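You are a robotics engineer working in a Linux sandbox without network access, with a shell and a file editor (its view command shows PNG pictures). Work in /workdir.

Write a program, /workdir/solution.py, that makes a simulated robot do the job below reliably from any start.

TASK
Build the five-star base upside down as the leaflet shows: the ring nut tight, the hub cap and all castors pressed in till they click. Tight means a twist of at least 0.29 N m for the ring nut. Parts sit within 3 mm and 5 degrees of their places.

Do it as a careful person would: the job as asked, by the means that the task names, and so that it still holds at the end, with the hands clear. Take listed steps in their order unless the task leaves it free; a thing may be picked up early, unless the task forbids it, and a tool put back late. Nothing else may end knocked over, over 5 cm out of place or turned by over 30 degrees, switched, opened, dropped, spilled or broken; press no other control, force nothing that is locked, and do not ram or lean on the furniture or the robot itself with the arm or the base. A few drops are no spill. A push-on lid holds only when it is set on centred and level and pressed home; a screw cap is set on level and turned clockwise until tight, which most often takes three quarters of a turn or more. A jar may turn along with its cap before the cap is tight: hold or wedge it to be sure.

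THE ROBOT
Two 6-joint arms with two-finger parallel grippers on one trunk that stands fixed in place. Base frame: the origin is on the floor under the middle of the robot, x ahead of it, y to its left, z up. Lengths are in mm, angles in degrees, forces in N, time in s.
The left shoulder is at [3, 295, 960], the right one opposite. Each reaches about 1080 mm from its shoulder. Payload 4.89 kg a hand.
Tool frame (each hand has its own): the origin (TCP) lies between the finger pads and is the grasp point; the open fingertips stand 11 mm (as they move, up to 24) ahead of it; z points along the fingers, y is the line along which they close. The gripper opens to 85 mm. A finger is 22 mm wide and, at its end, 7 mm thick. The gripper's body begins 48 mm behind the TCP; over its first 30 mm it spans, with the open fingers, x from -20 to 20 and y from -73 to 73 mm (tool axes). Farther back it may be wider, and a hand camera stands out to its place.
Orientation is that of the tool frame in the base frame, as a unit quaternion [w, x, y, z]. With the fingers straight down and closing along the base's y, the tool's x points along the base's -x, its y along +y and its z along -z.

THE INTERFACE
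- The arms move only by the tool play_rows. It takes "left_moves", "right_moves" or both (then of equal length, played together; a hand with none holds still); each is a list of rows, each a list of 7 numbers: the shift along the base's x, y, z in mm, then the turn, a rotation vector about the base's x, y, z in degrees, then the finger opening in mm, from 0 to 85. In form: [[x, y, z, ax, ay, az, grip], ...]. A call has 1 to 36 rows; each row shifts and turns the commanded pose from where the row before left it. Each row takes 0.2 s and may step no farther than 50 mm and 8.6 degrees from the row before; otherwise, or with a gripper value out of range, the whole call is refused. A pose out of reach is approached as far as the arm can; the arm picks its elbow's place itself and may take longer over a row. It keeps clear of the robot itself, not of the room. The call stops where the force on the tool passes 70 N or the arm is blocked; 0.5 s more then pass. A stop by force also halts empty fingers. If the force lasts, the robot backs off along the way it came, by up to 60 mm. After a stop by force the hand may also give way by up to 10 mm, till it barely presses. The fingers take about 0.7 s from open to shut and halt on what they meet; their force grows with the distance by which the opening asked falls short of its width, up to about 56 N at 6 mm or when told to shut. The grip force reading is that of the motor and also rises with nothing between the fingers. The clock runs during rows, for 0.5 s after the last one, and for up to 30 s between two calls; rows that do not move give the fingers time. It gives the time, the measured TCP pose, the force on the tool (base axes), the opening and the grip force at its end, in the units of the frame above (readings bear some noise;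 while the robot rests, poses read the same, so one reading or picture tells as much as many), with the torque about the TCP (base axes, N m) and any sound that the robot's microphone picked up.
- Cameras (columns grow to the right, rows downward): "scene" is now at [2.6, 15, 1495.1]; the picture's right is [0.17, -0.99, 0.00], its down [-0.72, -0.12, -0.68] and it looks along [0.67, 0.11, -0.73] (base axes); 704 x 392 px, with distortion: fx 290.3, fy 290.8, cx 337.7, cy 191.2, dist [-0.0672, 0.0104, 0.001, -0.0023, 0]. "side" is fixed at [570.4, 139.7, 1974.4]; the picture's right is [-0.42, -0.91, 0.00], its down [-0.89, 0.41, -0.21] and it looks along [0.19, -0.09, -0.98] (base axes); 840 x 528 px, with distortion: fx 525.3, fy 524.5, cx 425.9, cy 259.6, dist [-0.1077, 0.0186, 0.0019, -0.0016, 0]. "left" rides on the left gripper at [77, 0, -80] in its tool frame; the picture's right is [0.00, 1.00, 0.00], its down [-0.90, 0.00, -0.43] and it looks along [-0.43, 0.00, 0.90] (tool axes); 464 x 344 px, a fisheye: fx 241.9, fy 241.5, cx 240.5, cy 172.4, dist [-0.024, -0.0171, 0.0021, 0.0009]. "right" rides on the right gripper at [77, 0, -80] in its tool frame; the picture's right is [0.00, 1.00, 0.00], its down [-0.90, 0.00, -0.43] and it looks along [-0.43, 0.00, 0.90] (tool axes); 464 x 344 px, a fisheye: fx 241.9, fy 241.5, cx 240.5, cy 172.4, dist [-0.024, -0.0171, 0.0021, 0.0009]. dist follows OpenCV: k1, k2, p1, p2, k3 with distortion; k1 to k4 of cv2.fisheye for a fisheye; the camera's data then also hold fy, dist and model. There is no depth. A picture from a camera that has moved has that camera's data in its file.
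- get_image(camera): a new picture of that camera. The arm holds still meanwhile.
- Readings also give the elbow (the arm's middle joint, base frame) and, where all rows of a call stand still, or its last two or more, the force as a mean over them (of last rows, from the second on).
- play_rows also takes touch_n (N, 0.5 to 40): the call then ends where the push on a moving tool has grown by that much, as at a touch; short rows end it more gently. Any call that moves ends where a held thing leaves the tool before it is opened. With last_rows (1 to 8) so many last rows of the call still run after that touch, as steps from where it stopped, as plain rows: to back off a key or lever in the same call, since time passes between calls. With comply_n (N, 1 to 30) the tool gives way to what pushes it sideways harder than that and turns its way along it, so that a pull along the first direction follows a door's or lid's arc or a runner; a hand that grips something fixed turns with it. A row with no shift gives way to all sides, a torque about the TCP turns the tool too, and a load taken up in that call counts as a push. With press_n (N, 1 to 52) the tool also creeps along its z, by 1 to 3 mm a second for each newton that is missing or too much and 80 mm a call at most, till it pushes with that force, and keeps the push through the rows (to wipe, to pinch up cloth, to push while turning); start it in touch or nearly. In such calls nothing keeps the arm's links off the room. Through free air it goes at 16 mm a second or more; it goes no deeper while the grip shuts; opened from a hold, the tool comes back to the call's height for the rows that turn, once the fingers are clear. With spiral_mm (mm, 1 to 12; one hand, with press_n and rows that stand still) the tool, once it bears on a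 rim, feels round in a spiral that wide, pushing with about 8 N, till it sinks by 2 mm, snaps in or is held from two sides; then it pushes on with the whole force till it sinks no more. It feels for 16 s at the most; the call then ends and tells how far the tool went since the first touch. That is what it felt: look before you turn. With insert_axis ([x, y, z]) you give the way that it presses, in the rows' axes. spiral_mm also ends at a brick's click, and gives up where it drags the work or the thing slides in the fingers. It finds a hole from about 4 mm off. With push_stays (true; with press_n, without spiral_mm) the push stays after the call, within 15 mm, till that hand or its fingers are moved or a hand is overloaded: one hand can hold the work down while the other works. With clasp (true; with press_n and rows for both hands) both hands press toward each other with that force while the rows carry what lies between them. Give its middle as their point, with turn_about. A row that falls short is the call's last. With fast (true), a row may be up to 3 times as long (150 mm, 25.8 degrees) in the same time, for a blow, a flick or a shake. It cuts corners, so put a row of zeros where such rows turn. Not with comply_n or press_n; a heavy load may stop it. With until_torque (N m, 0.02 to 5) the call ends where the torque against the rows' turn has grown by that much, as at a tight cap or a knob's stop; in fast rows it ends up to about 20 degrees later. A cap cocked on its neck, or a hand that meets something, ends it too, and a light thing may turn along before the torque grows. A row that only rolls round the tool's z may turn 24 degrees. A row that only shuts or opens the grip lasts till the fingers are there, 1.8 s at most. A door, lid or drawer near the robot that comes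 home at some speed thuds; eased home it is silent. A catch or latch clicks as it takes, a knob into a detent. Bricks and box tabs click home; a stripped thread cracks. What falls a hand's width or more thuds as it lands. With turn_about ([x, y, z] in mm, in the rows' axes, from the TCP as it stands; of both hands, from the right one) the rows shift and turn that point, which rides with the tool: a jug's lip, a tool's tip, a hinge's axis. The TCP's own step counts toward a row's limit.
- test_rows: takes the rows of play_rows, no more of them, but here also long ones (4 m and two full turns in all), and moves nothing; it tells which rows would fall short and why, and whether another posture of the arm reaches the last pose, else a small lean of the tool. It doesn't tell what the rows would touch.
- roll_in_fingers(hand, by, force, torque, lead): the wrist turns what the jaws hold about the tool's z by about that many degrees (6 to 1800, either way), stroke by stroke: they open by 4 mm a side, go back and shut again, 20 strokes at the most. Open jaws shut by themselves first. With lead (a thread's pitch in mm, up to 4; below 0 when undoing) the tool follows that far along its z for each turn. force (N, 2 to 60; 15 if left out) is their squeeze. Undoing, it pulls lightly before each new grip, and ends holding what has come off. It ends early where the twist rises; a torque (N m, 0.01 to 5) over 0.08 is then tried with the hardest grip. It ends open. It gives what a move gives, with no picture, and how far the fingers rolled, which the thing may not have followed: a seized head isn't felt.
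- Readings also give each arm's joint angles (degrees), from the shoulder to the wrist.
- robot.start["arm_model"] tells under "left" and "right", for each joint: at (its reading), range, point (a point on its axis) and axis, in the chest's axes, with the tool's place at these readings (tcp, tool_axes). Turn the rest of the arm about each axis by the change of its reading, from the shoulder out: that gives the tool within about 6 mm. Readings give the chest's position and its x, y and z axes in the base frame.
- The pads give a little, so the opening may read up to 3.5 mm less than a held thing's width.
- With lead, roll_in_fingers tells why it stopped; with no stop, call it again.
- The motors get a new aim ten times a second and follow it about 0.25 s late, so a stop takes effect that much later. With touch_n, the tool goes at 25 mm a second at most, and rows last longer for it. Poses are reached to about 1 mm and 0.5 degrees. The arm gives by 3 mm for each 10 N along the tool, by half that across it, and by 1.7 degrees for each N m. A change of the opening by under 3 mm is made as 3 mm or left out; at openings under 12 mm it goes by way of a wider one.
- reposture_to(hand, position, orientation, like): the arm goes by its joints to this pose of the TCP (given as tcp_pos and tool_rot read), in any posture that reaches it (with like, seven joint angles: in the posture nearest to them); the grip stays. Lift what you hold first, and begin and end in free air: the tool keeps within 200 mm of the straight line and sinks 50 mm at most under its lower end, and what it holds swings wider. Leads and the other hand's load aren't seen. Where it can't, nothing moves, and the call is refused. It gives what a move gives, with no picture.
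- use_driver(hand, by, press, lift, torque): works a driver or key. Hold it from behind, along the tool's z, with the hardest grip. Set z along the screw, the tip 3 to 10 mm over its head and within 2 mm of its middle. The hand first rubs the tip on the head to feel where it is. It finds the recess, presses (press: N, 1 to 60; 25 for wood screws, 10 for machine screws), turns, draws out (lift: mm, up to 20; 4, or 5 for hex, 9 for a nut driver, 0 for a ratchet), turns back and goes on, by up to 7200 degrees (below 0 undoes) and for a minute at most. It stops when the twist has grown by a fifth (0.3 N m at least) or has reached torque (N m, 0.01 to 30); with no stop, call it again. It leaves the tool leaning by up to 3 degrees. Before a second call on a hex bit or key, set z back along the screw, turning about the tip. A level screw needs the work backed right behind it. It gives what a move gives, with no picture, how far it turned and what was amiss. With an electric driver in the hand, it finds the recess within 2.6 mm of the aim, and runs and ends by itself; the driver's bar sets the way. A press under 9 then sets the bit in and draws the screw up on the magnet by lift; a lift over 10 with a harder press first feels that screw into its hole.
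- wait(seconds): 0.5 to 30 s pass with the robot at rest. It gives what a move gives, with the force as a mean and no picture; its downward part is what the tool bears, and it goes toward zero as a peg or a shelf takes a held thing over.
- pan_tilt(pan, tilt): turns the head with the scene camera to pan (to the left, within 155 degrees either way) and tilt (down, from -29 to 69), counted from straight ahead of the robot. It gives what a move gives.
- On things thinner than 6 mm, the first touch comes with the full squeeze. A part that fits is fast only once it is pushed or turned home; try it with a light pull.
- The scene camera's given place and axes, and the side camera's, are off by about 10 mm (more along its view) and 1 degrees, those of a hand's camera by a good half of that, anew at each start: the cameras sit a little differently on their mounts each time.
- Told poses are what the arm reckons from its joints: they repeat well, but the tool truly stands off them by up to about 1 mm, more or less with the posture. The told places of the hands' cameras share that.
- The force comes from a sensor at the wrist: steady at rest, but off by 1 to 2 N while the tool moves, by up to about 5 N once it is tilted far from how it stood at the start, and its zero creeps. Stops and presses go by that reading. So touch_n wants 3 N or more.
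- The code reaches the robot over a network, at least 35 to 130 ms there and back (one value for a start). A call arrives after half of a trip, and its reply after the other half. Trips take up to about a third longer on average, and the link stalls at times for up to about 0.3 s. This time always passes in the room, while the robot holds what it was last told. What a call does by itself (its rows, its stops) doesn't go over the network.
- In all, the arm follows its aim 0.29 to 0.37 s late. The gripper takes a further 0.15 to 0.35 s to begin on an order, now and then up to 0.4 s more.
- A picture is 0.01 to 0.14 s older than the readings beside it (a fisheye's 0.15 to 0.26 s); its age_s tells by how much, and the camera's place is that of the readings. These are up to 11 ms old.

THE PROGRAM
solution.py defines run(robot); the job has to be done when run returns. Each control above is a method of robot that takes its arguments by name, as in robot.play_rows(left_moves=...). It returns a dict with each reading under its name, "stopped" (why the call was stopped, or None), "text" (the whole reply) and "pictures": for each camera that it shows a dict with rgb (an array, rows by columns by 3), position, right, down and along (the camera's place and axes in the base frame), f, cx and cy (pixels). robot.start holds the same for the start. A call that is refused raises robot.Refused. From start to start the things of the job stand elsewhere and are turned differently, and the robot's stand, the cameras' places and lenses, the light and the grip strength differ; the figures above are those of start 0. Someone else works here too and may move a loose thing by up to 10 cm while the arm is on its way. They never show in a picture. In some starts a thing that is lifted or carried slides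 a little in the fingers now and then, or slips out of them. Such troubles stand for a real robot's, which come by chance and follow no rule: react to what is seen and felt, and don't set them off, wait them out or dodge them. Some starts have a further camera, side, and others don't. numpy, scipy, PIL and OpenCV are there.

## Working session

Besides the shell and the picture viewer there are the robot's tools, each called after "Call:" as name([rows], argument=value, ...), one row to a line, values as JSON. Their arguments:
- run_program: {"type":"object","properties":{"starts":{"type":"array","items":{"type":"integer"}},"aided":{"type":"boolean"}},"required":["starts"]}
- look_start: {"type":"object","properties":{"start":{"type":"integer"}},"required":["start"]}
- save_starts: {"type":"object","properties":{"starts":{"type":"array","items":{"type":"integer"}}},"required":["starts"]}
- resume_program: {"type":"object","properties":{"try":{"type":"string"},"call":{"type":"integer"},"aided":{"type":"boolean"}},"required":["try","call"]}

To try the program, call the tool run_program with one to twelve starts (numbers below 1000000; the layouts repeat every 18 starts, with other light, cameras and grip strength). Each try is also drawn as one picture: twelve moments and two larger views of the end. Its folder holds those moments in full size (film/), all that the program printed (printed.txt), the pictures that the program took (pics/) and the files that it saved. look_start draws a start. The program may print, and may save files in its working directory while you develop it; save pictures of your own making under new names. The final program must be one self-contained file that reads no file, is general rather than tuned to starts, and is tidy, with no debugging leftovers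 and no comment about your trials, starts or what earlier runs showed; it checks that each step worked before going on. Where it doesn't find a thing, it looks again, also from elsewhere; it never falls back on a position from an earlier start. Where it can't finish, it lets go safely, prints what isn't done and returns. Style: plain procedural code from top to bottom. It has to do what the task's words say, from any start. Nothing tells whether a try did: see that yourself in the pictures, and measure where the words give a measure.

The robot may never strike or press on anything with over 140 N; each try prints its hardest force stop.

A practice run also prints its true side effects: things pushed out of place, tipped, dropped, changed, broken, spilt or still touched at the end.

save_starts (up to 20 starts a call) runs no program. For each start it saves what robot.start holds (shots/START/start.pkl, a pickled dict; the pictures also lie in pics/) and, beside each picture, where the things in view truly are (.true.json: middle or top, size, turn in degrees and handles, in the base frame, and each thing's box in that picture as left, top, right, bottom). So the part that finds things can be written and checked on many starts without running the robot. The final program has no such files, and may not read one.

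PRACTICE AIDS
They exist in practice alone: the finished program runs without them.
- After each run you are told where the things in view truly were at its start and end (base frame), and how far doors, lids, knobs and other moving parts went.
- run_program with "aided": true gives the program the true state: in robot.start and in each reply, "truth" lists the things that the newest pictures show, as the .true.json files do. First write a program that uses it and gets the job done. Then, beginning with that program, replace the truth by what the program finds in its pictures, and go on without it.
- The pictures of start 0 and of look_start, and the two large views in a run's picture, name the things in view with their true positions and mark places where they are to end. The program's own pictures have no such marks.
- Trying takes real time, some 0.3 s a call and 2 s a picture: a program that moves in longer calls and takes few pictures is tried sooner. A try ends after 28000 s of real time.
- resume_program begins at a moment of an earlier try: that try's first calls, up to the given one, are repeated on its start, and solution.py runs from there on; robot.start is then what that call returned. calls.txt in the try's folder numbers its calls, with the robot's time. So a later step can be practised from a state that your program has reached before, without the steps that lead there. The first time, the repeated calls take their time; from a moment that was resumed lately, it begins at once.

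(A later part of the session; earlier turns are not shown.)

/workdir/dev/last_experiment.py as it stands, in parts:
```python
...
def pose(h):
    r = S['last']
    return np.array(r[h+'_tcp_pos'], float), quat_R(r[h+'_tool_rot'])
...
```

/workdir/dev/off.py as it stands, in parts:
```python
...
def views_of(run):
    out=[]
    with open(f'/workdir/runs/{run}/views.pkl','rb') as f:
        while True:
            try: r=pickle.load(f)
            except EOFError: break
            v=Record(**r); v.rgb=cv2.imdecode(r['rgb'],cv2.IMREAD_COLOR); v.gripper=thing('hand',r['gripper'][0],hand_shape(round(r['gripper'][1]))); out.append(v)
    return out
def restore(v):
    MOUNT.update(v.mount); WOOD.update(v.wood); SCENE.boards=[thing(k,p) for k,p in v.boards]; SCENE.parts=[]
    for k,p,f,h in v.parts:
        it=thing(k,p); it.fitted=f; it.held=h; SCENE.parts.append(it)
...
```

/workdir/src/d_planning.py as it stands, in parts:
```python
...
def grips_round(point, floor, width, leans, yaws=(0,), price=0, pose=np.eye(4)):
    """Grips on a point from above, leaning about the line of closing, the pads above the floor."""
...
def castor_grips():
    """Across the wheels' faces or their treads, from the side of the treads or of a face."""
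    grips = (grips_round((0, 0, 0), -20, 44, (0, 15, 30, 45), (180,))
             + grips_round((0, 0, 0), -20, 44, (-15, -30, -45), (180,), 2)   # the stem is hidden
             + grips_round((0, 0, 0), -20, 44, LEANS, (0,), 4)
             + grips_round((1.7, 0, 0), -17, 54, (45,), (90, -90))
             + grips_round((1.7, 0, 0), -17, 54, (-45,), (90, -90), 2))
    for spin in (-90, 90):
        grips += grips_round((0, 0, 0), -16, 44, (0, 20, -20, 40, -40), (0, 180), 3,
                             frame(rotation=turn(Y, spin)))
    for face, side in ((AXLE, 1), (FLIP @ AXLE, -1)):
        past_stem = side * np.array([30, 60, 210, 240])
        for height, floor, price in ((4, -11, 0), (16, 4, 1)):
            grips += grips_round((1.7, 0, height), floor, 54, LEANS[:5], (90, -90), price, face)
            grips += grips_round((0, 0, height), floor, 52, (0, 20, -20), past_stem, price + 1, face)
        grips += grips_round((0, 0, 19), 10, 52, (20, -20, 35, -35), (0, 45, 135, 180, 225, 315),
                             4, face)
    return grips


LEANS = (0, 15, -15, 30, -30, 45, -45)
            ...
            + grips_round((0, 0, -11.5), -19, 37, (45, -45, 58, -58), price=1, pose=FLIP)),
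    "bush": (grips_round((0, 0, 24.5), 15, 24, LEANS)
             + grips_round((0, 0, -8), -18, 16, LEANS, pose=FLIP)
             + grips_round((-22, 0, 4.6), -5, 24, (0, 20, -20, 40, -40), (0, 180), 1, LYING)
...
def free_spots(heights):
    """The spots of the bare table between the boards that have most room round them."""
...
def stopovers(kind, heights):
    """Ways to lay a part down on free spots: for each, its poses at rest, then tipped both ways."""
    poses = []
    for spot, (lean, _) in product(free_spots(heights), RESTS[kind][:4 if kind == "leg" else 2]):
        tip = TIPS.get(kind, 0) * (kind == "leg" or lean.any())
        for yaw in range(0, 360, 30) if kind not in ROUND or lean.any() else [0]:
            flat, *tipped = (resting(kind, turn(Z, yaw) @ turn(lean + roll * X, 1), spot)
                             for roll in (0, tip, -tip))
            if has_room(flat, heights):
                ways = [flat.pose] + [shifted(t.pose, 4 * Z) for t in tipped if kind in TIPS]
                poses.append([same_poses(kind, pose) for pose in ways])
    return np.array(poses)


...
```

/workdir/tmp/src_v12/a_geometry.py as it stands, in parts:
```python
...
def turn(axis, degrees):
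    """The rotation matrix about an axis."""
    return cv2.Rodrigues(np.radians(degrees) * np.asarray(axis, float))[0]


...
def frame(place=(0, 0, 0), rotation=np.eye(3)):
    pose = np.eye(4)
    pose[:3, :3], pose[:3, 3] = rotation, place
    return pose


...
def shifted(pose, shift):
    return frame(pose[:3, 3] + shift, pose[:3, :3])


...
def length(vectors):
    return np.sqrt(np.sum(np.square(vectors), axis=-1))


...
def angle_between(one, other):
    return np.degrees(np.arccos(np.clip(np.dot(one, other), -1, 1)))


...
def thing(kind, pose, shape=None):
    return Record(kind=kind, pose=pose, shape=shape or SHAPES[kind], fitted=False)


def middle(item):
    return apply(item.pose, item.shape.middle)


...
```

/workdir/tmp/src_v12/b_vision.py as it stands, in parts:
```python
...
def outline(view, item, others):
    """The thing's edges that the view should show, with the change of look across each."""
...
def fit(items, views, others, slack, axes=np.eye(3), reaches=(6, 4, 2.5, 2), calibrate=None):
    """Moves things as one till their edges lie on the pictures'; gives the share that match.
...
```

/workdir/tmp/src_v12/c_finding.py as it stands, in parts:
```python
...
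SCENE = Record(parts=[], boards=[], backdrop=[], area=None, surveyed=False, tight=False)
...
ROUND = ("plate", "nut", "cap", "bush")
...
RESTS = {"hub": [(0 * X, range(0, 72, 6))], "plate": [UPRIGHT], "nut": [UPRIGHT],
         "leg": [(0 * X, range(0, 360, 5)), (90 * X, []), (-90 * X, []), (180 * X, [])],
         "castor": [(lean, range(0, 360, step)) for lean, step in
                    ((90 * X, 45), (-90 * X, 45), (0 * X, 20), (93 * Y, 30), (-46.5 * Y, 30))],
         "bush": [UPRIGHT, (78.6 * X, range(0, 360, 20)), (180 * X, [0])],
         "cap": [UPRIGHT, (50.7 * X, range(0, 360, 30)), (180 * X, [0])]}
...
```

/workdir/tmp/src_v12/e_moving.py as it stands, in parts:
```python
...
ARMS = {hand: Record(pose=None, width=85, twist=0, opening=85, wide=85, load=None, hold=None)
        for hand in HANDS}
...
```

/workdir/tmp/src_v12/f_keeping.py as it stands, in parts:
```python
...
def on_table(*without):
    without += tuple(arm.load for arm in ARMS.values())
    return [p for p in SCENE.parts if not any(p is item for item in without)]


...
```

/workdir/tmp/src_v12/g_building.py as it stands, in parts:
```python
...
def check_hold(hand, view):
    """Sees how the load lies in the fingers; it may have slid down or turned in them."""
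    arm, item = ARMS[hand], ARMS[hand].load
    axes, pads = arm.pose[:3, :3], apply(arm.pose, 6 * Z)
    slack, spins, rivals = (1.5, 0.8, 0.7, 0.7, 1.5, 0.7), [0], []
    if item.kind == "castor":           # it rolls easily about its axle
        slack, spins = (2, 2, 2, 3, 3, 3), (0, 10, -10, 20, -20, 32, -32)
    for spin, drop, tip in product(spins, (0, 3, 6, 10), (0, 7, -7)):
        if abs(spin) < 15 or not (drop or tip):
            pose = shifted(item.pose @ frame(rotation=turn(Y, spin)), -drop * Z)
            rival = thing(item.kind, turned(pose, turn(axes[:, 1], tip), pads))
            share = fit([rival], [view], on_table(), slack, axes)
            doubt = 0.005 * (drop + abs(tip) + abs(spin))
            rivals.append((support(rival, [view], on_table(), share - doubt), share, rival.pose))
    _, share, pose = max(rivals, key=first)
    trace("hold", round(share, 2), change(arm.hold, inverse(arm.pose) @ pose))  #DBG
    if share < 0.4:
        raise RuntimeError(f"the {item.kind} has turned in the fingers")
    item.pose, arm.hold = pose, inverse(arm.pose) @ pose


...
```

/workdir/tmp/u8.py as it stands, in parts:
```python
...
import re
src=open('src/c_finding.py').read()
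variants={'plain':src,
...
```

View /workdir/tmp/v.png

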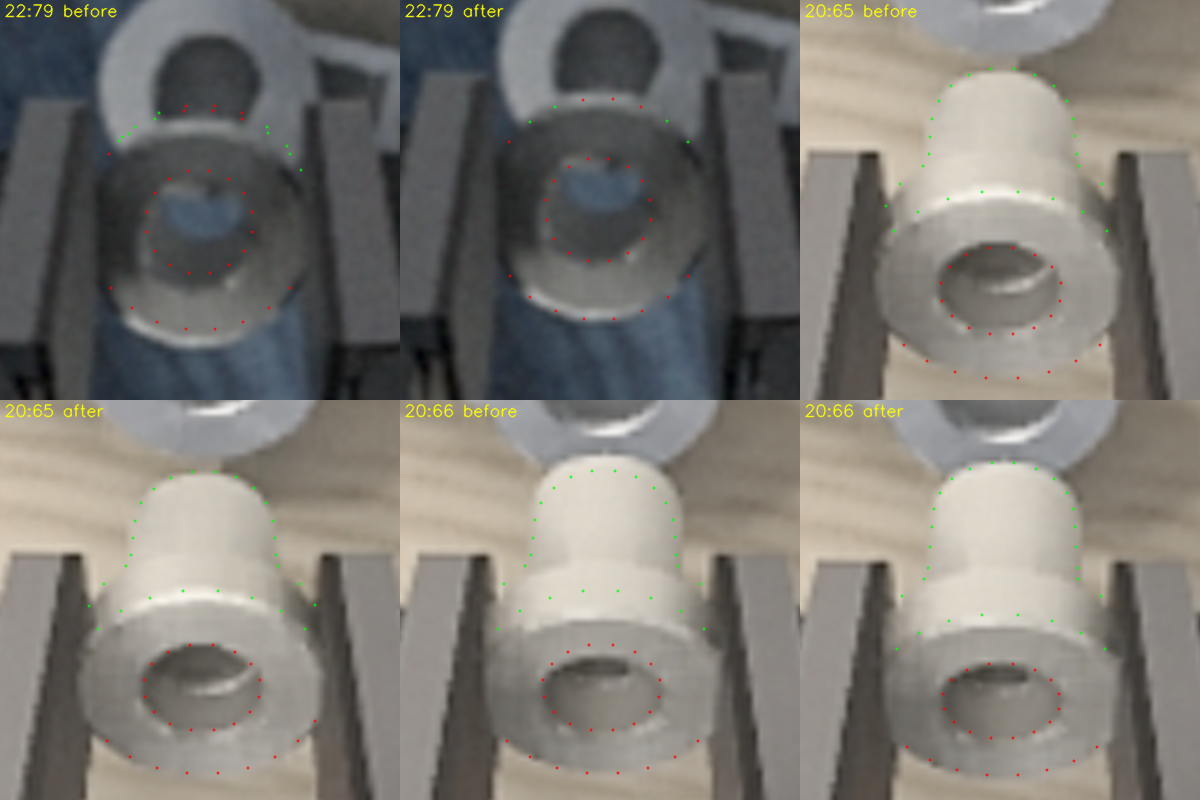

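```bash
cd /workdir; cat > tmp/v4.py <<'E'
exec(open('dev/off.py').read())
import re
NOM=dict(leg=-.1,plate=.5,nut=0,cap=1.6,bush=4.4,castor=3.5)
for run in sys.argv[1:]:
    V=views_of(run); L=open(f'runs/{run}/log.txt').read().split('\n'); info={}
    for n,l in enumerate(L):
        if ' hold ' in l and 'moved' in l:
            i=int(L[n-1].split()[2]); est=[float(x) for x in re.findall(r'-?\d+\.?\d*',l.split('moved')[1])]
            nx=[m for m in L[n+1:n+12] if re.match(r'\s*[\d.]+ left ',m)]
            info[i]=(est,nx[0].split('left')[1] if nx else '')
    for i,(est,left) in info.items():
        v=V[i]; restore(v); it=[p for p in SCENE.parts if p.held][0]
        if it.kind=='castor': continue
        for a in ARMS.values(): a.load=None
        arm=ARMS[v.hand]; arm.pose=v.gripper.pose; arm.load=it; axes=arm.pose[:3,:3]; o=''
        for drop in (0,3,6):
            r=thing(it.kind,shifted(it.pose,-drop*Z)); sh=fit([r],[v],on_table(),(1.5,.8,.7,.7,1.5,.7),axes); d=middle(r)-middle(it)
            o+=' | %.2f n%3.0f dz%5.1f dx%4.1f'%(sh,outline(v,r,on_table()).weight.sum(),d[2],length(d[:2]))
        print(run[-2:],i,'%-5s lean%3.0f'%(it.kind,angle_between(axes[:,2],-Z)*np.sign(axes[2,0])),o,'| est',est[0],est[2],est[4],'left',left,flush=True)
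E
python3 tmp/v4.py 012_start18 012_start20 012_start22 011_start16 011_start19 011_start21 | cut -c1-170
```

```text
18 22 leg   lean  0  | 0.85 n274 dz -0.2 dx 0.4 | 0.83 n276 dz -0.6 dx 0.4 | 0.43 n303 dz -4.6 dx 0.4 | est -0.1 -0.1 0.2 left  -0.4 [0.  0.1]
18 26 leg   lean  0  | 0.94 n259 dz  0.0 dx 1.0 | 0.92 n264 dz -0.5 dx 1.1 | 0.46 n292 dz -4.4 dx 0.4 | est -0.4 -0.2 0.1 left  -0.2 [0.  0.2]
18 30 leg   lean -0  | 0.83 n275 dz -0.2 dx 0.1 | 0.82 n275 dz -0.6 dx 0.2 | 0.45 n301 dz -4.7 dx 0.6 | est -0.0 0.1 0.1 left  -0.1 [-0.1 -0.1]
18 34 leg   lean -1  | 0.96 n269 dz -0.3 dx 1.0 | 0.92 n271 dz -0.9 dx 1.1 | 0.50 n293 dz -4.3 dx 0.5 | est -0.9 0.1 0.2 left  -0.1 [0.2 0.5]
18 38 leg   lean  0  | 0.87 n267 dz  0.1 dx 0.6 | 0.85 n268 dz -0.4 dx 0.7 | 0.40 n300 dz -5.0 dx 0.5 | est -0.3 -0.1 0.0 left  0.2 [0.6 0.1]
18 42 plate lean-15  | 0.78 n120 dz  0.4 dx 1.0 | 0.59 n120 dz -1.1 dx 1.7 | 0.16 n122 dz -5.5 dx 1.6 | est -0.9 -0.1 0.0 left  0.7 [ 0.4 -0.6]
18 46 nut   lean  0  | 0.66 n 46 dz -0.0 dx 0.2 | 0.51 n 48 dz -2.5 dx 1.9 | 0.20 n 51 dz -5.8 dx 2.1 | est -0.0 0.0 0.3 left  0.0 [-0.4  0.1]
18 53 cap   lean -0  | 0.84 n 22 dz -0.2 dx 0.3 | 0.85 n 23 dz -2.6 dx 1.4 | 0.14 n 25 dz -5.9 dx 1.2 | est -1.4 2.6 -0.1 left  -1.0 [ 0.9 -0.1]
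18 57 bush  lean -0  | 0.72 n 33 dz -0.1 dx 0.7 | 0.74 n 33 dz -2.5 dx 2.2 | 0.22 n 32 dz -6.0 dx 0.1 | est -2.0 2.5 0.1 left  6.6 [-1.7  2.7]
18 61 bush  lean -0  | 0.91 n 31 dz -0.0 dx 0.4 | 0.83 n 32 dz -2.5 dx 2.2 | 0.27 n 31 dz -6.1 dx 0.2 | est -0.1 0.0 -0.3 left  4.5 [-0.8 -0.3]
18 65 bush  lean  0  | 0.89 n 33 dz -0.2 dx 0.9 | 0.89 n 33 dz -2.7 dx 1.1 | 0.61 n 35 dz -5.5 dx 2.8 | est 0.8 0.2 -0.3 left  4.4 [0.1 0.1]
18 69 bush  lean -0  | 0.75 n 33 dz -0.1 dx 0.9 | 0.64 n 34 dz -2.6 dx 1.9 | 0.19 n 32 dz -6.1 dx 0.2 | est 0.3 0.1 -0.3 left  5.5 [-2.7 -0.8]
18 73 bush  lean-15  | 0.82 n 32 dz -0.3 dx 0.8 | 0.81 n 32 dz -2.2 dx 1.7 | 0.14 n 32 dz -5.9 dx 0.2 | est 0.7 0.2 -0.2 left  4.0 [0.1 0.2]
20 22 leg   lean -0  | 0.86 n275 dz -0.4 dx 0.4 | 0.88 n276 dz -0.7 dx 0.6 | 0.43 n311 dz -4.7 dx 0.7 | est -0.5 0.4 0.2 left  -0.5 [-0.  -0.2]
20 26 leg   lean -0  | 0.94 n272 dz -0.2 dx 0.8 | 0.95 n272 dz -0.6 dx 0.9 | 0.43 n312 dz -4.6 dx 0.2 | est -0.4 0.0 0.1 left  -0.1 [0.4 0.1]
20 30 leg   lean  0  | 0.82 n274 dz -0.2 dx 0.5 | 0.84 n276 dz -0.6 dx 0.7 | 0.43 n311 dz -4.9 dx 0.7 | est -0.7 0.7 -0.0 left  -1.0 [0.5 0.1]
20 34 leg   lean -0  | 0.95 n277 dz -0.1 dx 0.2 | 0.96 n278 dz -0.5 dx 0.3 | 0.50 n312 dz -3.8 dx 0.7 | est -0.2 0.6 -0.0 left  -0.2 [ 0.2 -0.1]
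20 38 leg   lean  0  | 0.86 n270 dz -0.3 dx 0.5 | 0.86 n272 dz -0.7 dx 0.7 | 0.46 n308 dz -4.8 dx 0.6 | est -0.4 0.5 -0.1 left  -0.4 [ 0.4 -0.2]
20 42 plate lean-15  | 0.77 n119 dz  0.0 dx 0.4 | 0.64 n120 dz -0.9 dx 0.9 | 0.23 n121 dz -5.9 dx 0.7 | est -0.3 0.0 -0.1 left  0.4 [0.7 0.3]
20 46 nut   lean -0  | 0.69 n 44 dz -0.1 dx 0.3 | 0.58 n 47 dz -2.4 dx 2.2 | 0.28 n 49 dz -6.4 dx 1.5 | est -0.1 0.1 0.3 left  -0.2 [ 0.1 -0.2]
20 53 cap   lean  0  | 0.80 n 23 dz -0.1 dx 0.3 | 0.71 n 24 dz -2.5 dx 2.0 | 0.11 n 26 dz -6.0 dx 0.1 | est -0.1 0.1 0.4 left  1.6 [-0.7 -0.6]
20 57 bush  lean -0  | 0.88 n 31 dz -0.1 dx 0.6 | 0.87 n 33 dz -2.7 dx 1.4 | 0.40 n 34 dz -6.2 dx 1.2 | est 0.5 0.1 -0.3 left  4.7 [ 0.1 -0. ]
20 61 bush  lean  0  | 0.87 n 32 dz  0.0 dx 0.3 | 0.86 n 33 dz -2.5 dx 2.4 | 0.30 n 32 dz -6.1 dx 0.3 | est -2.4 2.5 0.0 left  2.3 [ 1.4 -0.2]
20 65 bush  lean -0  | 0.79 n 32 dz -0.1 dx 0.4 | 0.81 n 33 dz -2.6 dx 1.7 | 0.26 n 32 dz -6.2 dx 0.8 | est -1.7 2.6 -0.1 left  16.6 [-0.3 -0.8]
20 66 bush  lean  0  | 0.49 n 32 dz  0.0 dx 0.3 | 0.27 n 32 dz -3.1 dx 0.6 | 0.23 n 32 dz -5.9 dx 0.8 | est 2.9 -0.5 7.2 left  2.5 [-0.1  0.6]
20 70 bush  lean -0  | 0.92 n 32 dz -0.2 dx 0.8 | 0.92 n 32 dz -2.7 dx 1.2 | 0.41 n 32 dz -6.3 dx 1.3 | est 0.7 0.2 -0.3 left  4.3 [-0.4  0.1]
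20 74 bush  lean-15  | 0.70 n 33 dz -0.1 dx 0.7 | 0.71 n 33 dz -1.9 dx 2.3 | 0.08 n 34 dz -5.8 dx 0.4 | est 0.2 0.1 0.1 left  3.7 [-2.1  2. ]
22 32 leg   lean -0  | 0.84 n261 dz -0.3 dx 0.7 | 0.83 n261 dz -0.7 dx 0.7 | 0.39 n285 dz -5.2 dx 0.5 | est -0.2 0.1 0.1 left  -0.2 [0.1 0. ]
22 36 leg   lean  0  | 0.77 n261 dz  0.4 dx 0.6 | 0.73 n261 dz -0.2 dx 0.4 | 0.42 n295 dz -6.0 dx 1.5 | est 0.3 -0.4 0.0 left  0.4 [ 0.2 -0.2]
22 40 leg   lean  0  | 0.94 n256 dz -0.1 dx 0.7 | 0.93 n257 dz -0.6 dx 0.9 | 0.48 n277 dz -4.5 dx 0.5 | est -0.7 0.2 -0.0 left  1.6 [ 0.2 -0.7]
22 44 leg   lean  0  | 0.80 n259 dz  0.3 dx 0.4 | 0.76 n261 dz -0.3 dx 0.5 | 0.43 n294 dz -6.0 dx 1.1 | est -0.2 0.0 -0.2 left  0.0 [ 0.4 -0.3]
22 48 leg   lean -0  | 0.94 n252 dz  0.1 dx 0.1 | 0.89 n256 dz -0.5 dx 0.3 | 0.43 n274 dz -4.5 dx 0.7 | est -0.2 0.1 -0.2 left  0.3 [-0.   0.4]
22 52 plate lean 30  | 0.30 n 73 dz -1.4 dx 1.3 | 0.85 n 70 dz -4.1 dx 0.5 | 0.82 n 72 dz -5.0 dx 0.4 | est -2.3 3.3 0.5 left  -1.5 [1.  1.1]
22 56 nut   lean-15  | 0.60 n 45 dz -0.0 dx 0.5 | 0.66 n 45 dz -2.0 dx 2.2 | 0.24 n 48 dz -6.0 dx 0.3 | est -1.6 2.5 -0.5 left  -1.9 [1.2 0.4]
22 63 cap   lean  0  | 0.68 n 23 dz -0.1 dx 0.1 | 0.58 n 23 dz -2.6 dx 1.5 | 0.11 n 27 dz -6.0 dx 0.5 | est 0.2 0.1 0.2 left  1.7 [-0.5  0.3]
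22 67 bush  lean -0  | 0.62 n 32 dz -0.1 dx 1.1 | 0.62 n 32 dz -2.7 dx 1.9 | 0.23 n 32 dz -6.0 dx 0.2 | est 0.2 0.1 -0.1 left  3.9 [ 0.3 -1.9]
22 71 bush  lean -0  | 0.90 n 32 dz -0.1 dx 0.4 | 0.90 n 32 dz -2.7 dx 1.4 | 0.22 n 32 dz -6.2 dx 1.0 | est -1.4 2.7 -0.0 left  2.1 [ 1.3 -1. ]
22 75 bush  lean -0  | 0.71 n 31 dz -0.1 dx 0.4 | 0.70 n 31 dz -2.7 dx 1.6 | 0.27 n 31 dz -6.2 dx 1.1 | est 0.2 0.1 -0.2 left  4.5 [-0.   0.5]
22 79 bush  lean 30  | 0.29 n 34 dz -0.5 dx 1.3 | 0.28 n 35 dz -3.4 dx 1.1 | 0.23 n 34 dz -6.5 dx 1.3 | est -4.5 -2.1 -6.9 left  4.2 [ 0.3 -3.2]
22 85 bush  lean-15  | 0.78 n 33 dz -0.3 dx 0.6 | 0.70 n 34 dz -2.2 dx 1.7 | 0.19 n 36 dz -5.8 dx 0.4 | est 0.5 0.1 -0.2 left  3.9 [-1.2 -2.3]
16 22 leg   lean -0  | 0.83 n253 dz -0.5 dx 1.5 | 0.83 n255 dz -1.0 dx 1.6 | 0.42 n276 dz -5.7 dx 0.4 | est -0.7 0.4 0.0 left  -0.7 [-0.1  0. ]
16 26 leg   lean -0  | 0.93 n253 dz -0.5 dx 0.4 | 0.94 n253 dz -1.0 dx 0.4 | 0.65 n262 dz -3.2 dx 0.5 | est 0.3 0.5 -0.0 left  -0.4 [0.5 0.1]
16 30 leg   lean  0  | 0.83 n240 dz  0.0 dx 1.2 | 0.82 n243 dz -0.7 dx 1.4 | 0.50 n267 dz -5.7 dx 0.8 | est -1.2 -0.0 -0.0 left  -0.3 [ 0.3 -0.3]
16 34 leg   lean -0  | 0.91 n256 dz -0.7 dx 0.9 | 0.92 n257 dz -1.3 dx 1.0 | 0.53 n270 dz -4.8 dx 0.4 | est -0.5 0.6 0.1 left  -0.7 [ 0.2 -0.1]
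16 38 leg   lean  0  | 0.80 n250 dz -0.7 dx 0.5 | 0.81 n252 dz -1.5 dx 0.1 | 0.60 n261 dz -3.5 dx 1.3 | est 0.5 1.0 0.2 left  -0.6 [ 0.2 -0.2]
16 42 plate lean-15  | 0.79 n106 dz  0.2 dx 0.7 | 0.58 n105 dz -1.5 dx 1.5 | 0.16 n104 dz -5.6 dx 1.3 | est -0.4 -0.1 0.1 left  0.6 [-0.1 -0.1]
16 46 nut   lean  0  | 0.70 n 44 dz -0.1 dx 0.1 | 0.68 n 46 dz -2.6 dx 1.6 | 0.32 n 47 dz -5.7 dx 2.3 | est 0.1 0.1 0.2 left  -0.0 [ 0.3 -0.4]
16 52 cap   lean -0  | 0.76 n 25 dz -0.2 dx 0.3 | 0.72 n 26 dz -2.6 dx 1.6 | 0.13 n 28 dz -5.9 dx 1.2 | est 0.2 0.2 0.4 left  1.8 [-0. -0.]
16 56 bush  lean -1  | 0.77 n 32 dz -0.1 dx 0.1 | 0.77 n 33 dz -2.6 dx 2.0 | 0.30 n 32 dz -6.1 dx 0.5 | est 0.0 0.1 -0.1 left  4.8 [0.4 0.2]
16 60 bush  lean -0  | 0.85 n 32 dz -0.1 dx 0.3 | 0.81 n 32 dz -2.7 dx 1.7 | 0.35 n 32 dz -6.2 dx 1.1 | est 0.1 0.1 -0.2 left  4.9 [0.2 0. ]
16 64 bush  lean  0  | 0.82 n 32 dz -0.1 dx 0.5 | 0.83 n 33 dz -2.6 dx 2.0 | 0.27 n 34 dz -6.1 dx 0.6 | est -1.9 2.6 0.1 left  2.1 [ 0.3 -1. ]
16 68 bush  lean-15  | 0.78 n 34 dz -0.2 dx 0.4 | 0.79 n 34 dz -2.1 dx 1.9 | 0.27 n 35 dz -5.8 dx 0.3 | est 0.4 0.1 -0.1 left  4.1 [-3.   3.6]
16 72 bush  lean 30  | 0.48 n 38 dz  0.6 dx 1.6 | 0.42 n 39 dz -2.6 dx 1.1 | 0.33 n 39 dz -5.7 dx 0.5 | est 1.6 0.3 -0.4 left  5.1 [ 0.8 -1.8]
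19 22 leg   lean  0  | 0.86 n309 dz -2.1 dx 1.3 | 0.88 n310 dz -2.5 dx 1.1 | 0.82 n312 dz -3.2 dx 0.7 | est 1.9 -2.5 2.6 left  0.2 [0.3 0.1]
19 26 leg   lean -0  | 0.92 n287 dz -0.1 dx 0.7 | 0.92 n287 dz -0.5 dx 0.9 | 0.48 n311 dz -4.5 dx 0.3 | est -0.6 -0.2 0.2 left  -0.5 [ 0.4 -0.1]
19 30 leg   lean  0  | 0.82 n282 dz -0.4 dx 1.1 | 0.84 n284 dz -0.8 dx 1.3 | 0.32 n320 dz -6.1 dx 0.5 | est -0.6 0.6 0.1 left  -0.7 [ 0.7 -0.2]
19 34 leg   lean  0  | 0.93 n291 dz -0.2 dx 0.6 | 0.94 n292 dz -0.6 dx 0.8 | 0.52 n314 dz -4.3 dx 0.5 | est -0.6 -0.0 0.1 left  -0.1 [0.2 0.2]
19 42 leg   lean -0  | 0.88 n277 dz  0.6 dx 0.5 | 0.86 n280 dz  0.1 dx 0.8 | 0.36 n319 dz -4.6 dx 0.1 | est -0.3 -1.0 0.2 left  0.1 [ 0.3 -0. ]
19 46 plate lean 15  | 0.86 n 89 dz  0.3 dx 0.8 | 0.66 n 88 dz -1.2 dx 1.2 | 0.23 n 92 dz -5.6 dx 1.5 | est 0.8 -0.1 -0.3 left  20.7 [-0.3  0.1]
19 47 plate lean 15  | 0.87 n 86 dz -0.1 dx 0.2 | 0.72 n 86 dz -1.5 dx 0.2 | 0.25 n 90 dz -5.8 dx 0.4 | est -0.3 0.0 -0.4 left  20.5 [-0.3  0.4]
19 48 plate lean 16  | 0.87 n 89 dz -0.2 dx 0.1 | 0.75 n 88 dz -1.5 dx 0.5 | 0.26 n 90 dz -5.6 dx 0.8 | est -0.0 0.2 -0.0 left  19.9 [-0.5 -0.2]
19 52 nut   lean  0  | 0.74 n 44 dz -0.1 dx 0.3 | 0.60 n 46 dz -2.3 dx 1.8 | 0.29 n 50 dz -6.0 dx 0.6 | est -0.3 0.1 0.2 left  -0.1 [ 0.1 -0.6]
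19 60 cap   lean 30  | 0.98 n 24 dz  0.2 dx 0.8 | 0.81 n 23 dz -2.6 dx 0.7 | 0.61 n 24 dz -5.7 dx 0.8 | est 0.7 0.2 -0.1 left 
19 74 cap   lean -0  | 0.87 n 22 dz -0.1 dx 0.6 | 0.75 n 24 dz -2.5 dx 2.2 | 0.20 n 26 dz -6.0 dx 0.6 | est -0.5 0.1 0.4 left  1.8 [ 0.3 -0.3]
19 78 bush  lean -0  | 0.82 n 33 dz -0.1 dx 0.4 | 0.82 n 33 dz -2.6 dx 1.5 | 0.31 n 32 dz -6.2 dx 1.0 | est 0.3 0.1 -0.2 left  4.4 [-0.2  0.1]
19 82 bush  lean 15  | 0.68 n 28 dz -0.0 dx 0.1 | 0.63 n 29 dz -3.1 dx 1.0 | 0.47 n 29 dz -6.2 dx 1.8 | est -0.0 -0.0 -0.1 left  4.5 [0.4 0.1]
19 86 bush  lean -0  | 0.73 n 31 dz  0.0 dx 0.4 | 0.73 n 31 dz -2.6 dx 2.1 | 0.22 n 31 dz -6.0 dx 0.3 | est -0.3 -0.0 -0.2 left  4.6 [ 0.4 -0.4]
19 90 bush  lean -0  | 0.87 n 31 dz -0.1 dx 0.3 | 0.86 n 31 dz -2.6 dx 1.7 | 0.30 n 32 dz -6.2 dx 0.9 | est 0.3 0.1 -0.2 left 
19 104 bush  lean -1  | 0.89 n 31 dz -0.0 dx 0.4 | 0.87 n 31 dz -2.6 dx 1.8 | 0.38 n 31 dz -6.2 dx 0.9 | est 0.1 0.0 -0.2 left  4.6 [0.1 0.1]
19 108 bush  lean-15  | 0.71 n 34 dz -0.1 dx 0.6 | 0.62 n 34 dz -2.0 dx 2.1 | 0.11 n 36 dz -5.9 dx 0.4 | est 0.3 0.1 -0.2 left  4.2 [-0.4 -2.1]
21 22 leg   lean -0  | 0.88 n293 dz -0.5 dx 0.3 | 0.89 n295 dz -0.9 dx 0.3 | 0.45 n325 dz -4.8 dx 0.7 | est 0.1 0.1 0.2 left  -0.5 [-0.3 -0.1]
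21 26 leg   lean -0  | 0.95 n291 dz -0.4 dx 0.9 | 0.96 n296 dz -0.8 dx 1.0 | 0.51 n324 dz -4.4 dx 0.5 | est -0.8 0.4 0.2 left  -0.6 [0.2 0.7]
21 30 leg   lean  0  | 0.83 n291 dz -0.2 dx 0.7 | 0.85 n295 dz -0.6 dx 0.8 | 0.45 n322 dz -4.9 dx 1.2 | est -0.5 0.7 -0.0 left  -0.7 [-0.5 -0.2]
21 34 leg   lean  0  | 0.93 n290 dz -0.4 dx 1.1 | 0.95 n293 dz -0.8 dx 1.4 | 0.49 n323 dz -4.5 dx 1.0 | est -1.3 0.7 0.1 left  -0.4 [ 0.4 -0.2]
21 38 leg   lean  0  | 0.87 n290 dz -0.7 dx 0.9 | 0.89 n294 dz -1.1 dx 1.2 | 0.49 n321 dz -4.6 dx 0.9 | est -1.1 1.0 0.1 left  -0.8 [0.1 0.2]
21 42 plate lean  0  | 0.88 n106 dz  0.1 dx 0.3 | 0.64 n110 dz -1.5 dx 0.4 | 0.24 n109 dz -5.9 dx 0.6 | est -0.1 -0.1 -0.2 left  20.1 [-0.2 -0.5]
21 43 plate lean -0  | 0.88 n108 dz  0.1 dx 0.3 | 0.64 n112 dz -1.5 dx 0.5 | 0.27 n107 dz -5.9 dx 0.8 | est -0.3 -0.1 -0.1 left  0.3 [ 0.1 -0.1]
21 47 nut   lean  0  | 0.67 n 45 dz  0.1 dx 0.5 | 0.47 n 47 dz -2.3 dx 2.3 | 0.22 n 49 dz -6.2 dx 0.8 | est -0.5 -0.1 0.1 left  -0.9 [0.3 0.1]
21 53 cap   lean  0  | 0.85 n 23 dz -0.1 dx 0.4 | 0.69 n 23 dz -2.5 dx 2.0 | 0.15 n 26 dz -6.0 dx 0.1 | est -0.2 0.1 0.3 left 
21 67 cap   lean  0  | 0.75 n 23 dz  0.0 dx 0.5 | 0.61 n 24 dz -2.5 dx 2.1 | 0.14 n 24 dz -6.0 dx 0.1 | est -0.2 -0.0 0.2 left  1.7 [ 1.5 -3.3]
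21 71 bush  lean  0  | 0.81 n 28 dz -0.1 dx 0.6 | 0.76 n 29 dz -2.7 dx 1.4 | 0.14 n 30 dz -5.9 dx 0.7 | est 0.4 0.1 -0.2 left  4.6 [ 0.3 -1. ]
21 75 bush  lean  0  | 0.92 n 32 dz -0.1 dx 0.4 | 0.93 n 32 dz -2.6 dx 1.7 | 0.39 n 32 dz -6.2 dx 0.9 | est -1.7 2.6 -0.1 left  2.5 [ 0.6 -0.4]
21 79 bush  lean -0  | 0.92 n 32 dz -0.2 dx 0.7 | 0.92 n 32 dz -2.6 dx 1.5 | 0.34 n 32 dz -6.2 dx 1.1 | est 0.5 0.2 -0.3 left  4.2 [ 0.3 -0. ]
21 83 bush  lean  0  | 0.91 n 32 dz -0.2 dx 0.9 | 0.84 n 32 dz -2.7 dx 1.5 | 0.38 n 34 dz -6.2 dx 1.0 | est 0.5 0.2 -0.3 left  4.0 [0.3 0.8]
21 95 bush  lean -0  | 0.80 n 32 dz  0.0 dx 0.5 | 0.74 n 32 dz -2.5 dx 2.3 | 0.26 n 32 dz -6.0 dx 0.1 | est -0.3 -0.0 -0.0 left  4.3 [-2.9  0.1]
```

```bash
cd /workdir; cat > tmp/sub.py <<'E'
def sub(p,old,new):
    p={'A':'src/a_geometry.py','B':'src/b_vision.py','C':'src/c_finding.py','D':'src/d_planning.py','E':'src/e_moving.py','F':'src/f_keeping.py','G':'src/g_building.py','Z':'src/z_debug.py'}[p]
    s=open(p).read(); assert s.count(old)==1,(p,old,s.count(old)); open(p,'w').write(s.replace(old,new))
def between(p,start,end,new):
    p={'A':'src/a_geometry.py','B':'src/b_vision.py','C':'src/c_finding.py','D':'src/d_planning.py','E':'src/e_moving.py','F':'src/f_keeping.py','G':'src/g_building.py','Z':'src/z_debug.py'}[p]
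    s=open(p).read(); assert s.count(start)==1,(start,s.count(start)); i=s.index(start); j=s.index(end,i); open(p,'w').write(s[:i]+new+s[j:])
E
python3 - <<'E'
exec(open('tmp/sub.py').read())
sub('G','doubt = 0.005 * (drop + abs(tip) + abs(spin))','doubt = 0.08 * bool(drop or tip) + 0.005 * abs(spin)')
sub('D','''    for spin in (-90, 90):
        grips += grips_round((0, 0, 0), -16, 44, (0, 20, -20, 40, -40), (0, 180), 3,
                             frame(rotation=turn(Y, spin)))
''','''    for spin in range(60, 301, 15):
        grips += grips_round((0, 0, 0), -8, 44, (0,), (0, 180), 3, frame(rotation=turn(Y, spin)))
''')
sub('D','''    "bush": (grips_round((0, 0, 24.5), 15, 24, LEANS)
''','''    "bush": (grips_round((0, 0, 24.5), 15, 24, (0, 15, 30, 45))
             + grips_round((0, 0, 24.5), 15, 24, (-15, -30, -45), price=2)  # the shank is hidden
''')
sub('D','''    for spot, (lean, _) in product(free_spots(heights), RESTS[kind][:4 if kind == "leg" else 2]):''',
'''    for spot, (lean, _) in product(free_spots(heights), RESTS[kind][:2 if kind in ROUND else 4]):''')
sub('C','''((90 * X, 45), (-90 * X, 45), (0 * X, 20), (93 * Y, 30), (-46.5 * Y, 30))],''','''((90 * X, 45), (-90 * X, 45), (93 * Y, 30), (-46.5 * Y, 30), (0 * X, 20))],''')
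E
grep -n "RESTS" src/*.py; python3 tmp/v2.py castor 8 2>&1 | cut -c1-220
```

```text
src/c_finding.py:9:RESTS = {"hub": [(0 * X, range(0, 72, 6))], "plate": [UPRIGHT], "nut": [UPRIGHT],
src/c_finding.py:39:    rest = max((spin @ turn(lean, -1) @ Z for lean, _ in RESTS[item.kind]), key=up.dot)
src/c_finding.py:111:    for lean, yaws in filter(itemgetter(1), RESTS[kind]):
src/c_finding.py:192:        for rest, yaws in RESTS[kind]:
src/d_planning.py:252:    for spot, (lean, _) in product(free_spots(heights), RESTS[kind][:2 if kind in ROUND else 4]):
8 45 [626.  25. 762.] up 90: | r g14 4 (1.3,2.9) lean 45>45 up 0
8 46 [609.  64. 762.] up 90: | r g14 4 (1.3,2.9) lean 45>45 up 0
8 47 [594. 104. 762.] up 90: | l g130 12 (0.1,0.0) lean 0>0 up 90 | r g14 4 (1.2,2.9) lean 45>45 up 0
8 48 [687.   6. 765.] up 114: | r g44 21 (0.1,0.1) lean 9>12 up 93 | l g6 9 (3.6,1.2) lean 48>45 up 0
8 49 [ 646. -105.  778.] up 67: | l g124 12 (1.1,0.5) lean 8>30 up 90 | l g14 4 (1.2,2.9) lean 45>45 up 0
8 50 [636. -24. 769.] up 73: | l g14 4 (0.8,2.9) lean 30>45 up 0
8 51 [613. 199. 791.] up 90: | l g15 5 (1.7,2.9) lean 45>45 up 0
8 52 [572. 223. 768.] up 81: | l g22 17 (2.8,1.2) lean 9>44 up 46 | r g1 1 (0.7,0.3) lean 31>15 up 0
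8 53 [567. -61. 770.] up 79: | l g120 11 (0.6,0.0) lean 30>0 up 90 | l g14 4 (1.2,2.9) lean 45>45 up 0
8 54 [719.  20. 768.] up 47: | l g0 2 (1.4,0.4) lean 47>0 up 0
8 55 [597. -17. 770.] up 87: | l g12 12 (1.2,2.9) lean 45>45 up 0
8 56 [685.  11. 762.] up 90: | l g120 10 (0.0,0.0) lean 0>0 up 90 | l g14 4 (1.2,2.9) lean 45>45 up 0
8 57 [781. 218. 768.] up 77: | l g2 7 (4.2,2.9) lean 47>30 up 0
8 58 [797. 197. 765.] up 99: | l g120 10 (0.1,0.0) lean 11>0 up 90 | l g14 4 (1.2,2.9) lean 45>45 up 0
8 59 [700.  98. 765.] up 145: | l g23 18 (1.8,2.7) lean 55>44 up 46 | l g0 2 (1.3,0.4) lean 46>0 up 0
8 60 [820.  25. 762.] up 90: | l g120 10 (0.0,0.0) lean 0>0 up 90 | l g14 4 (1.2,2.9) lean 45>45 up 0
8 61 [682.  33. 762.] up 90: | r g14 4 (1.2,2.9) lean 45>45 up 0
8 62 [689.  62. 768.] up 47: | l g1 1 (0.7,0.3) lean 32>15 up 0
8 63 [677. 111. 768.] up 47: | l g1 1 (0.6,0.3) lean 32>15 up 0
8 64 [735.  65. 765.] up 145: inf
8 65 [686. 103. 768.] up 47: | l g1 1 (0.6,0.3) lean 32>15 up 0
```

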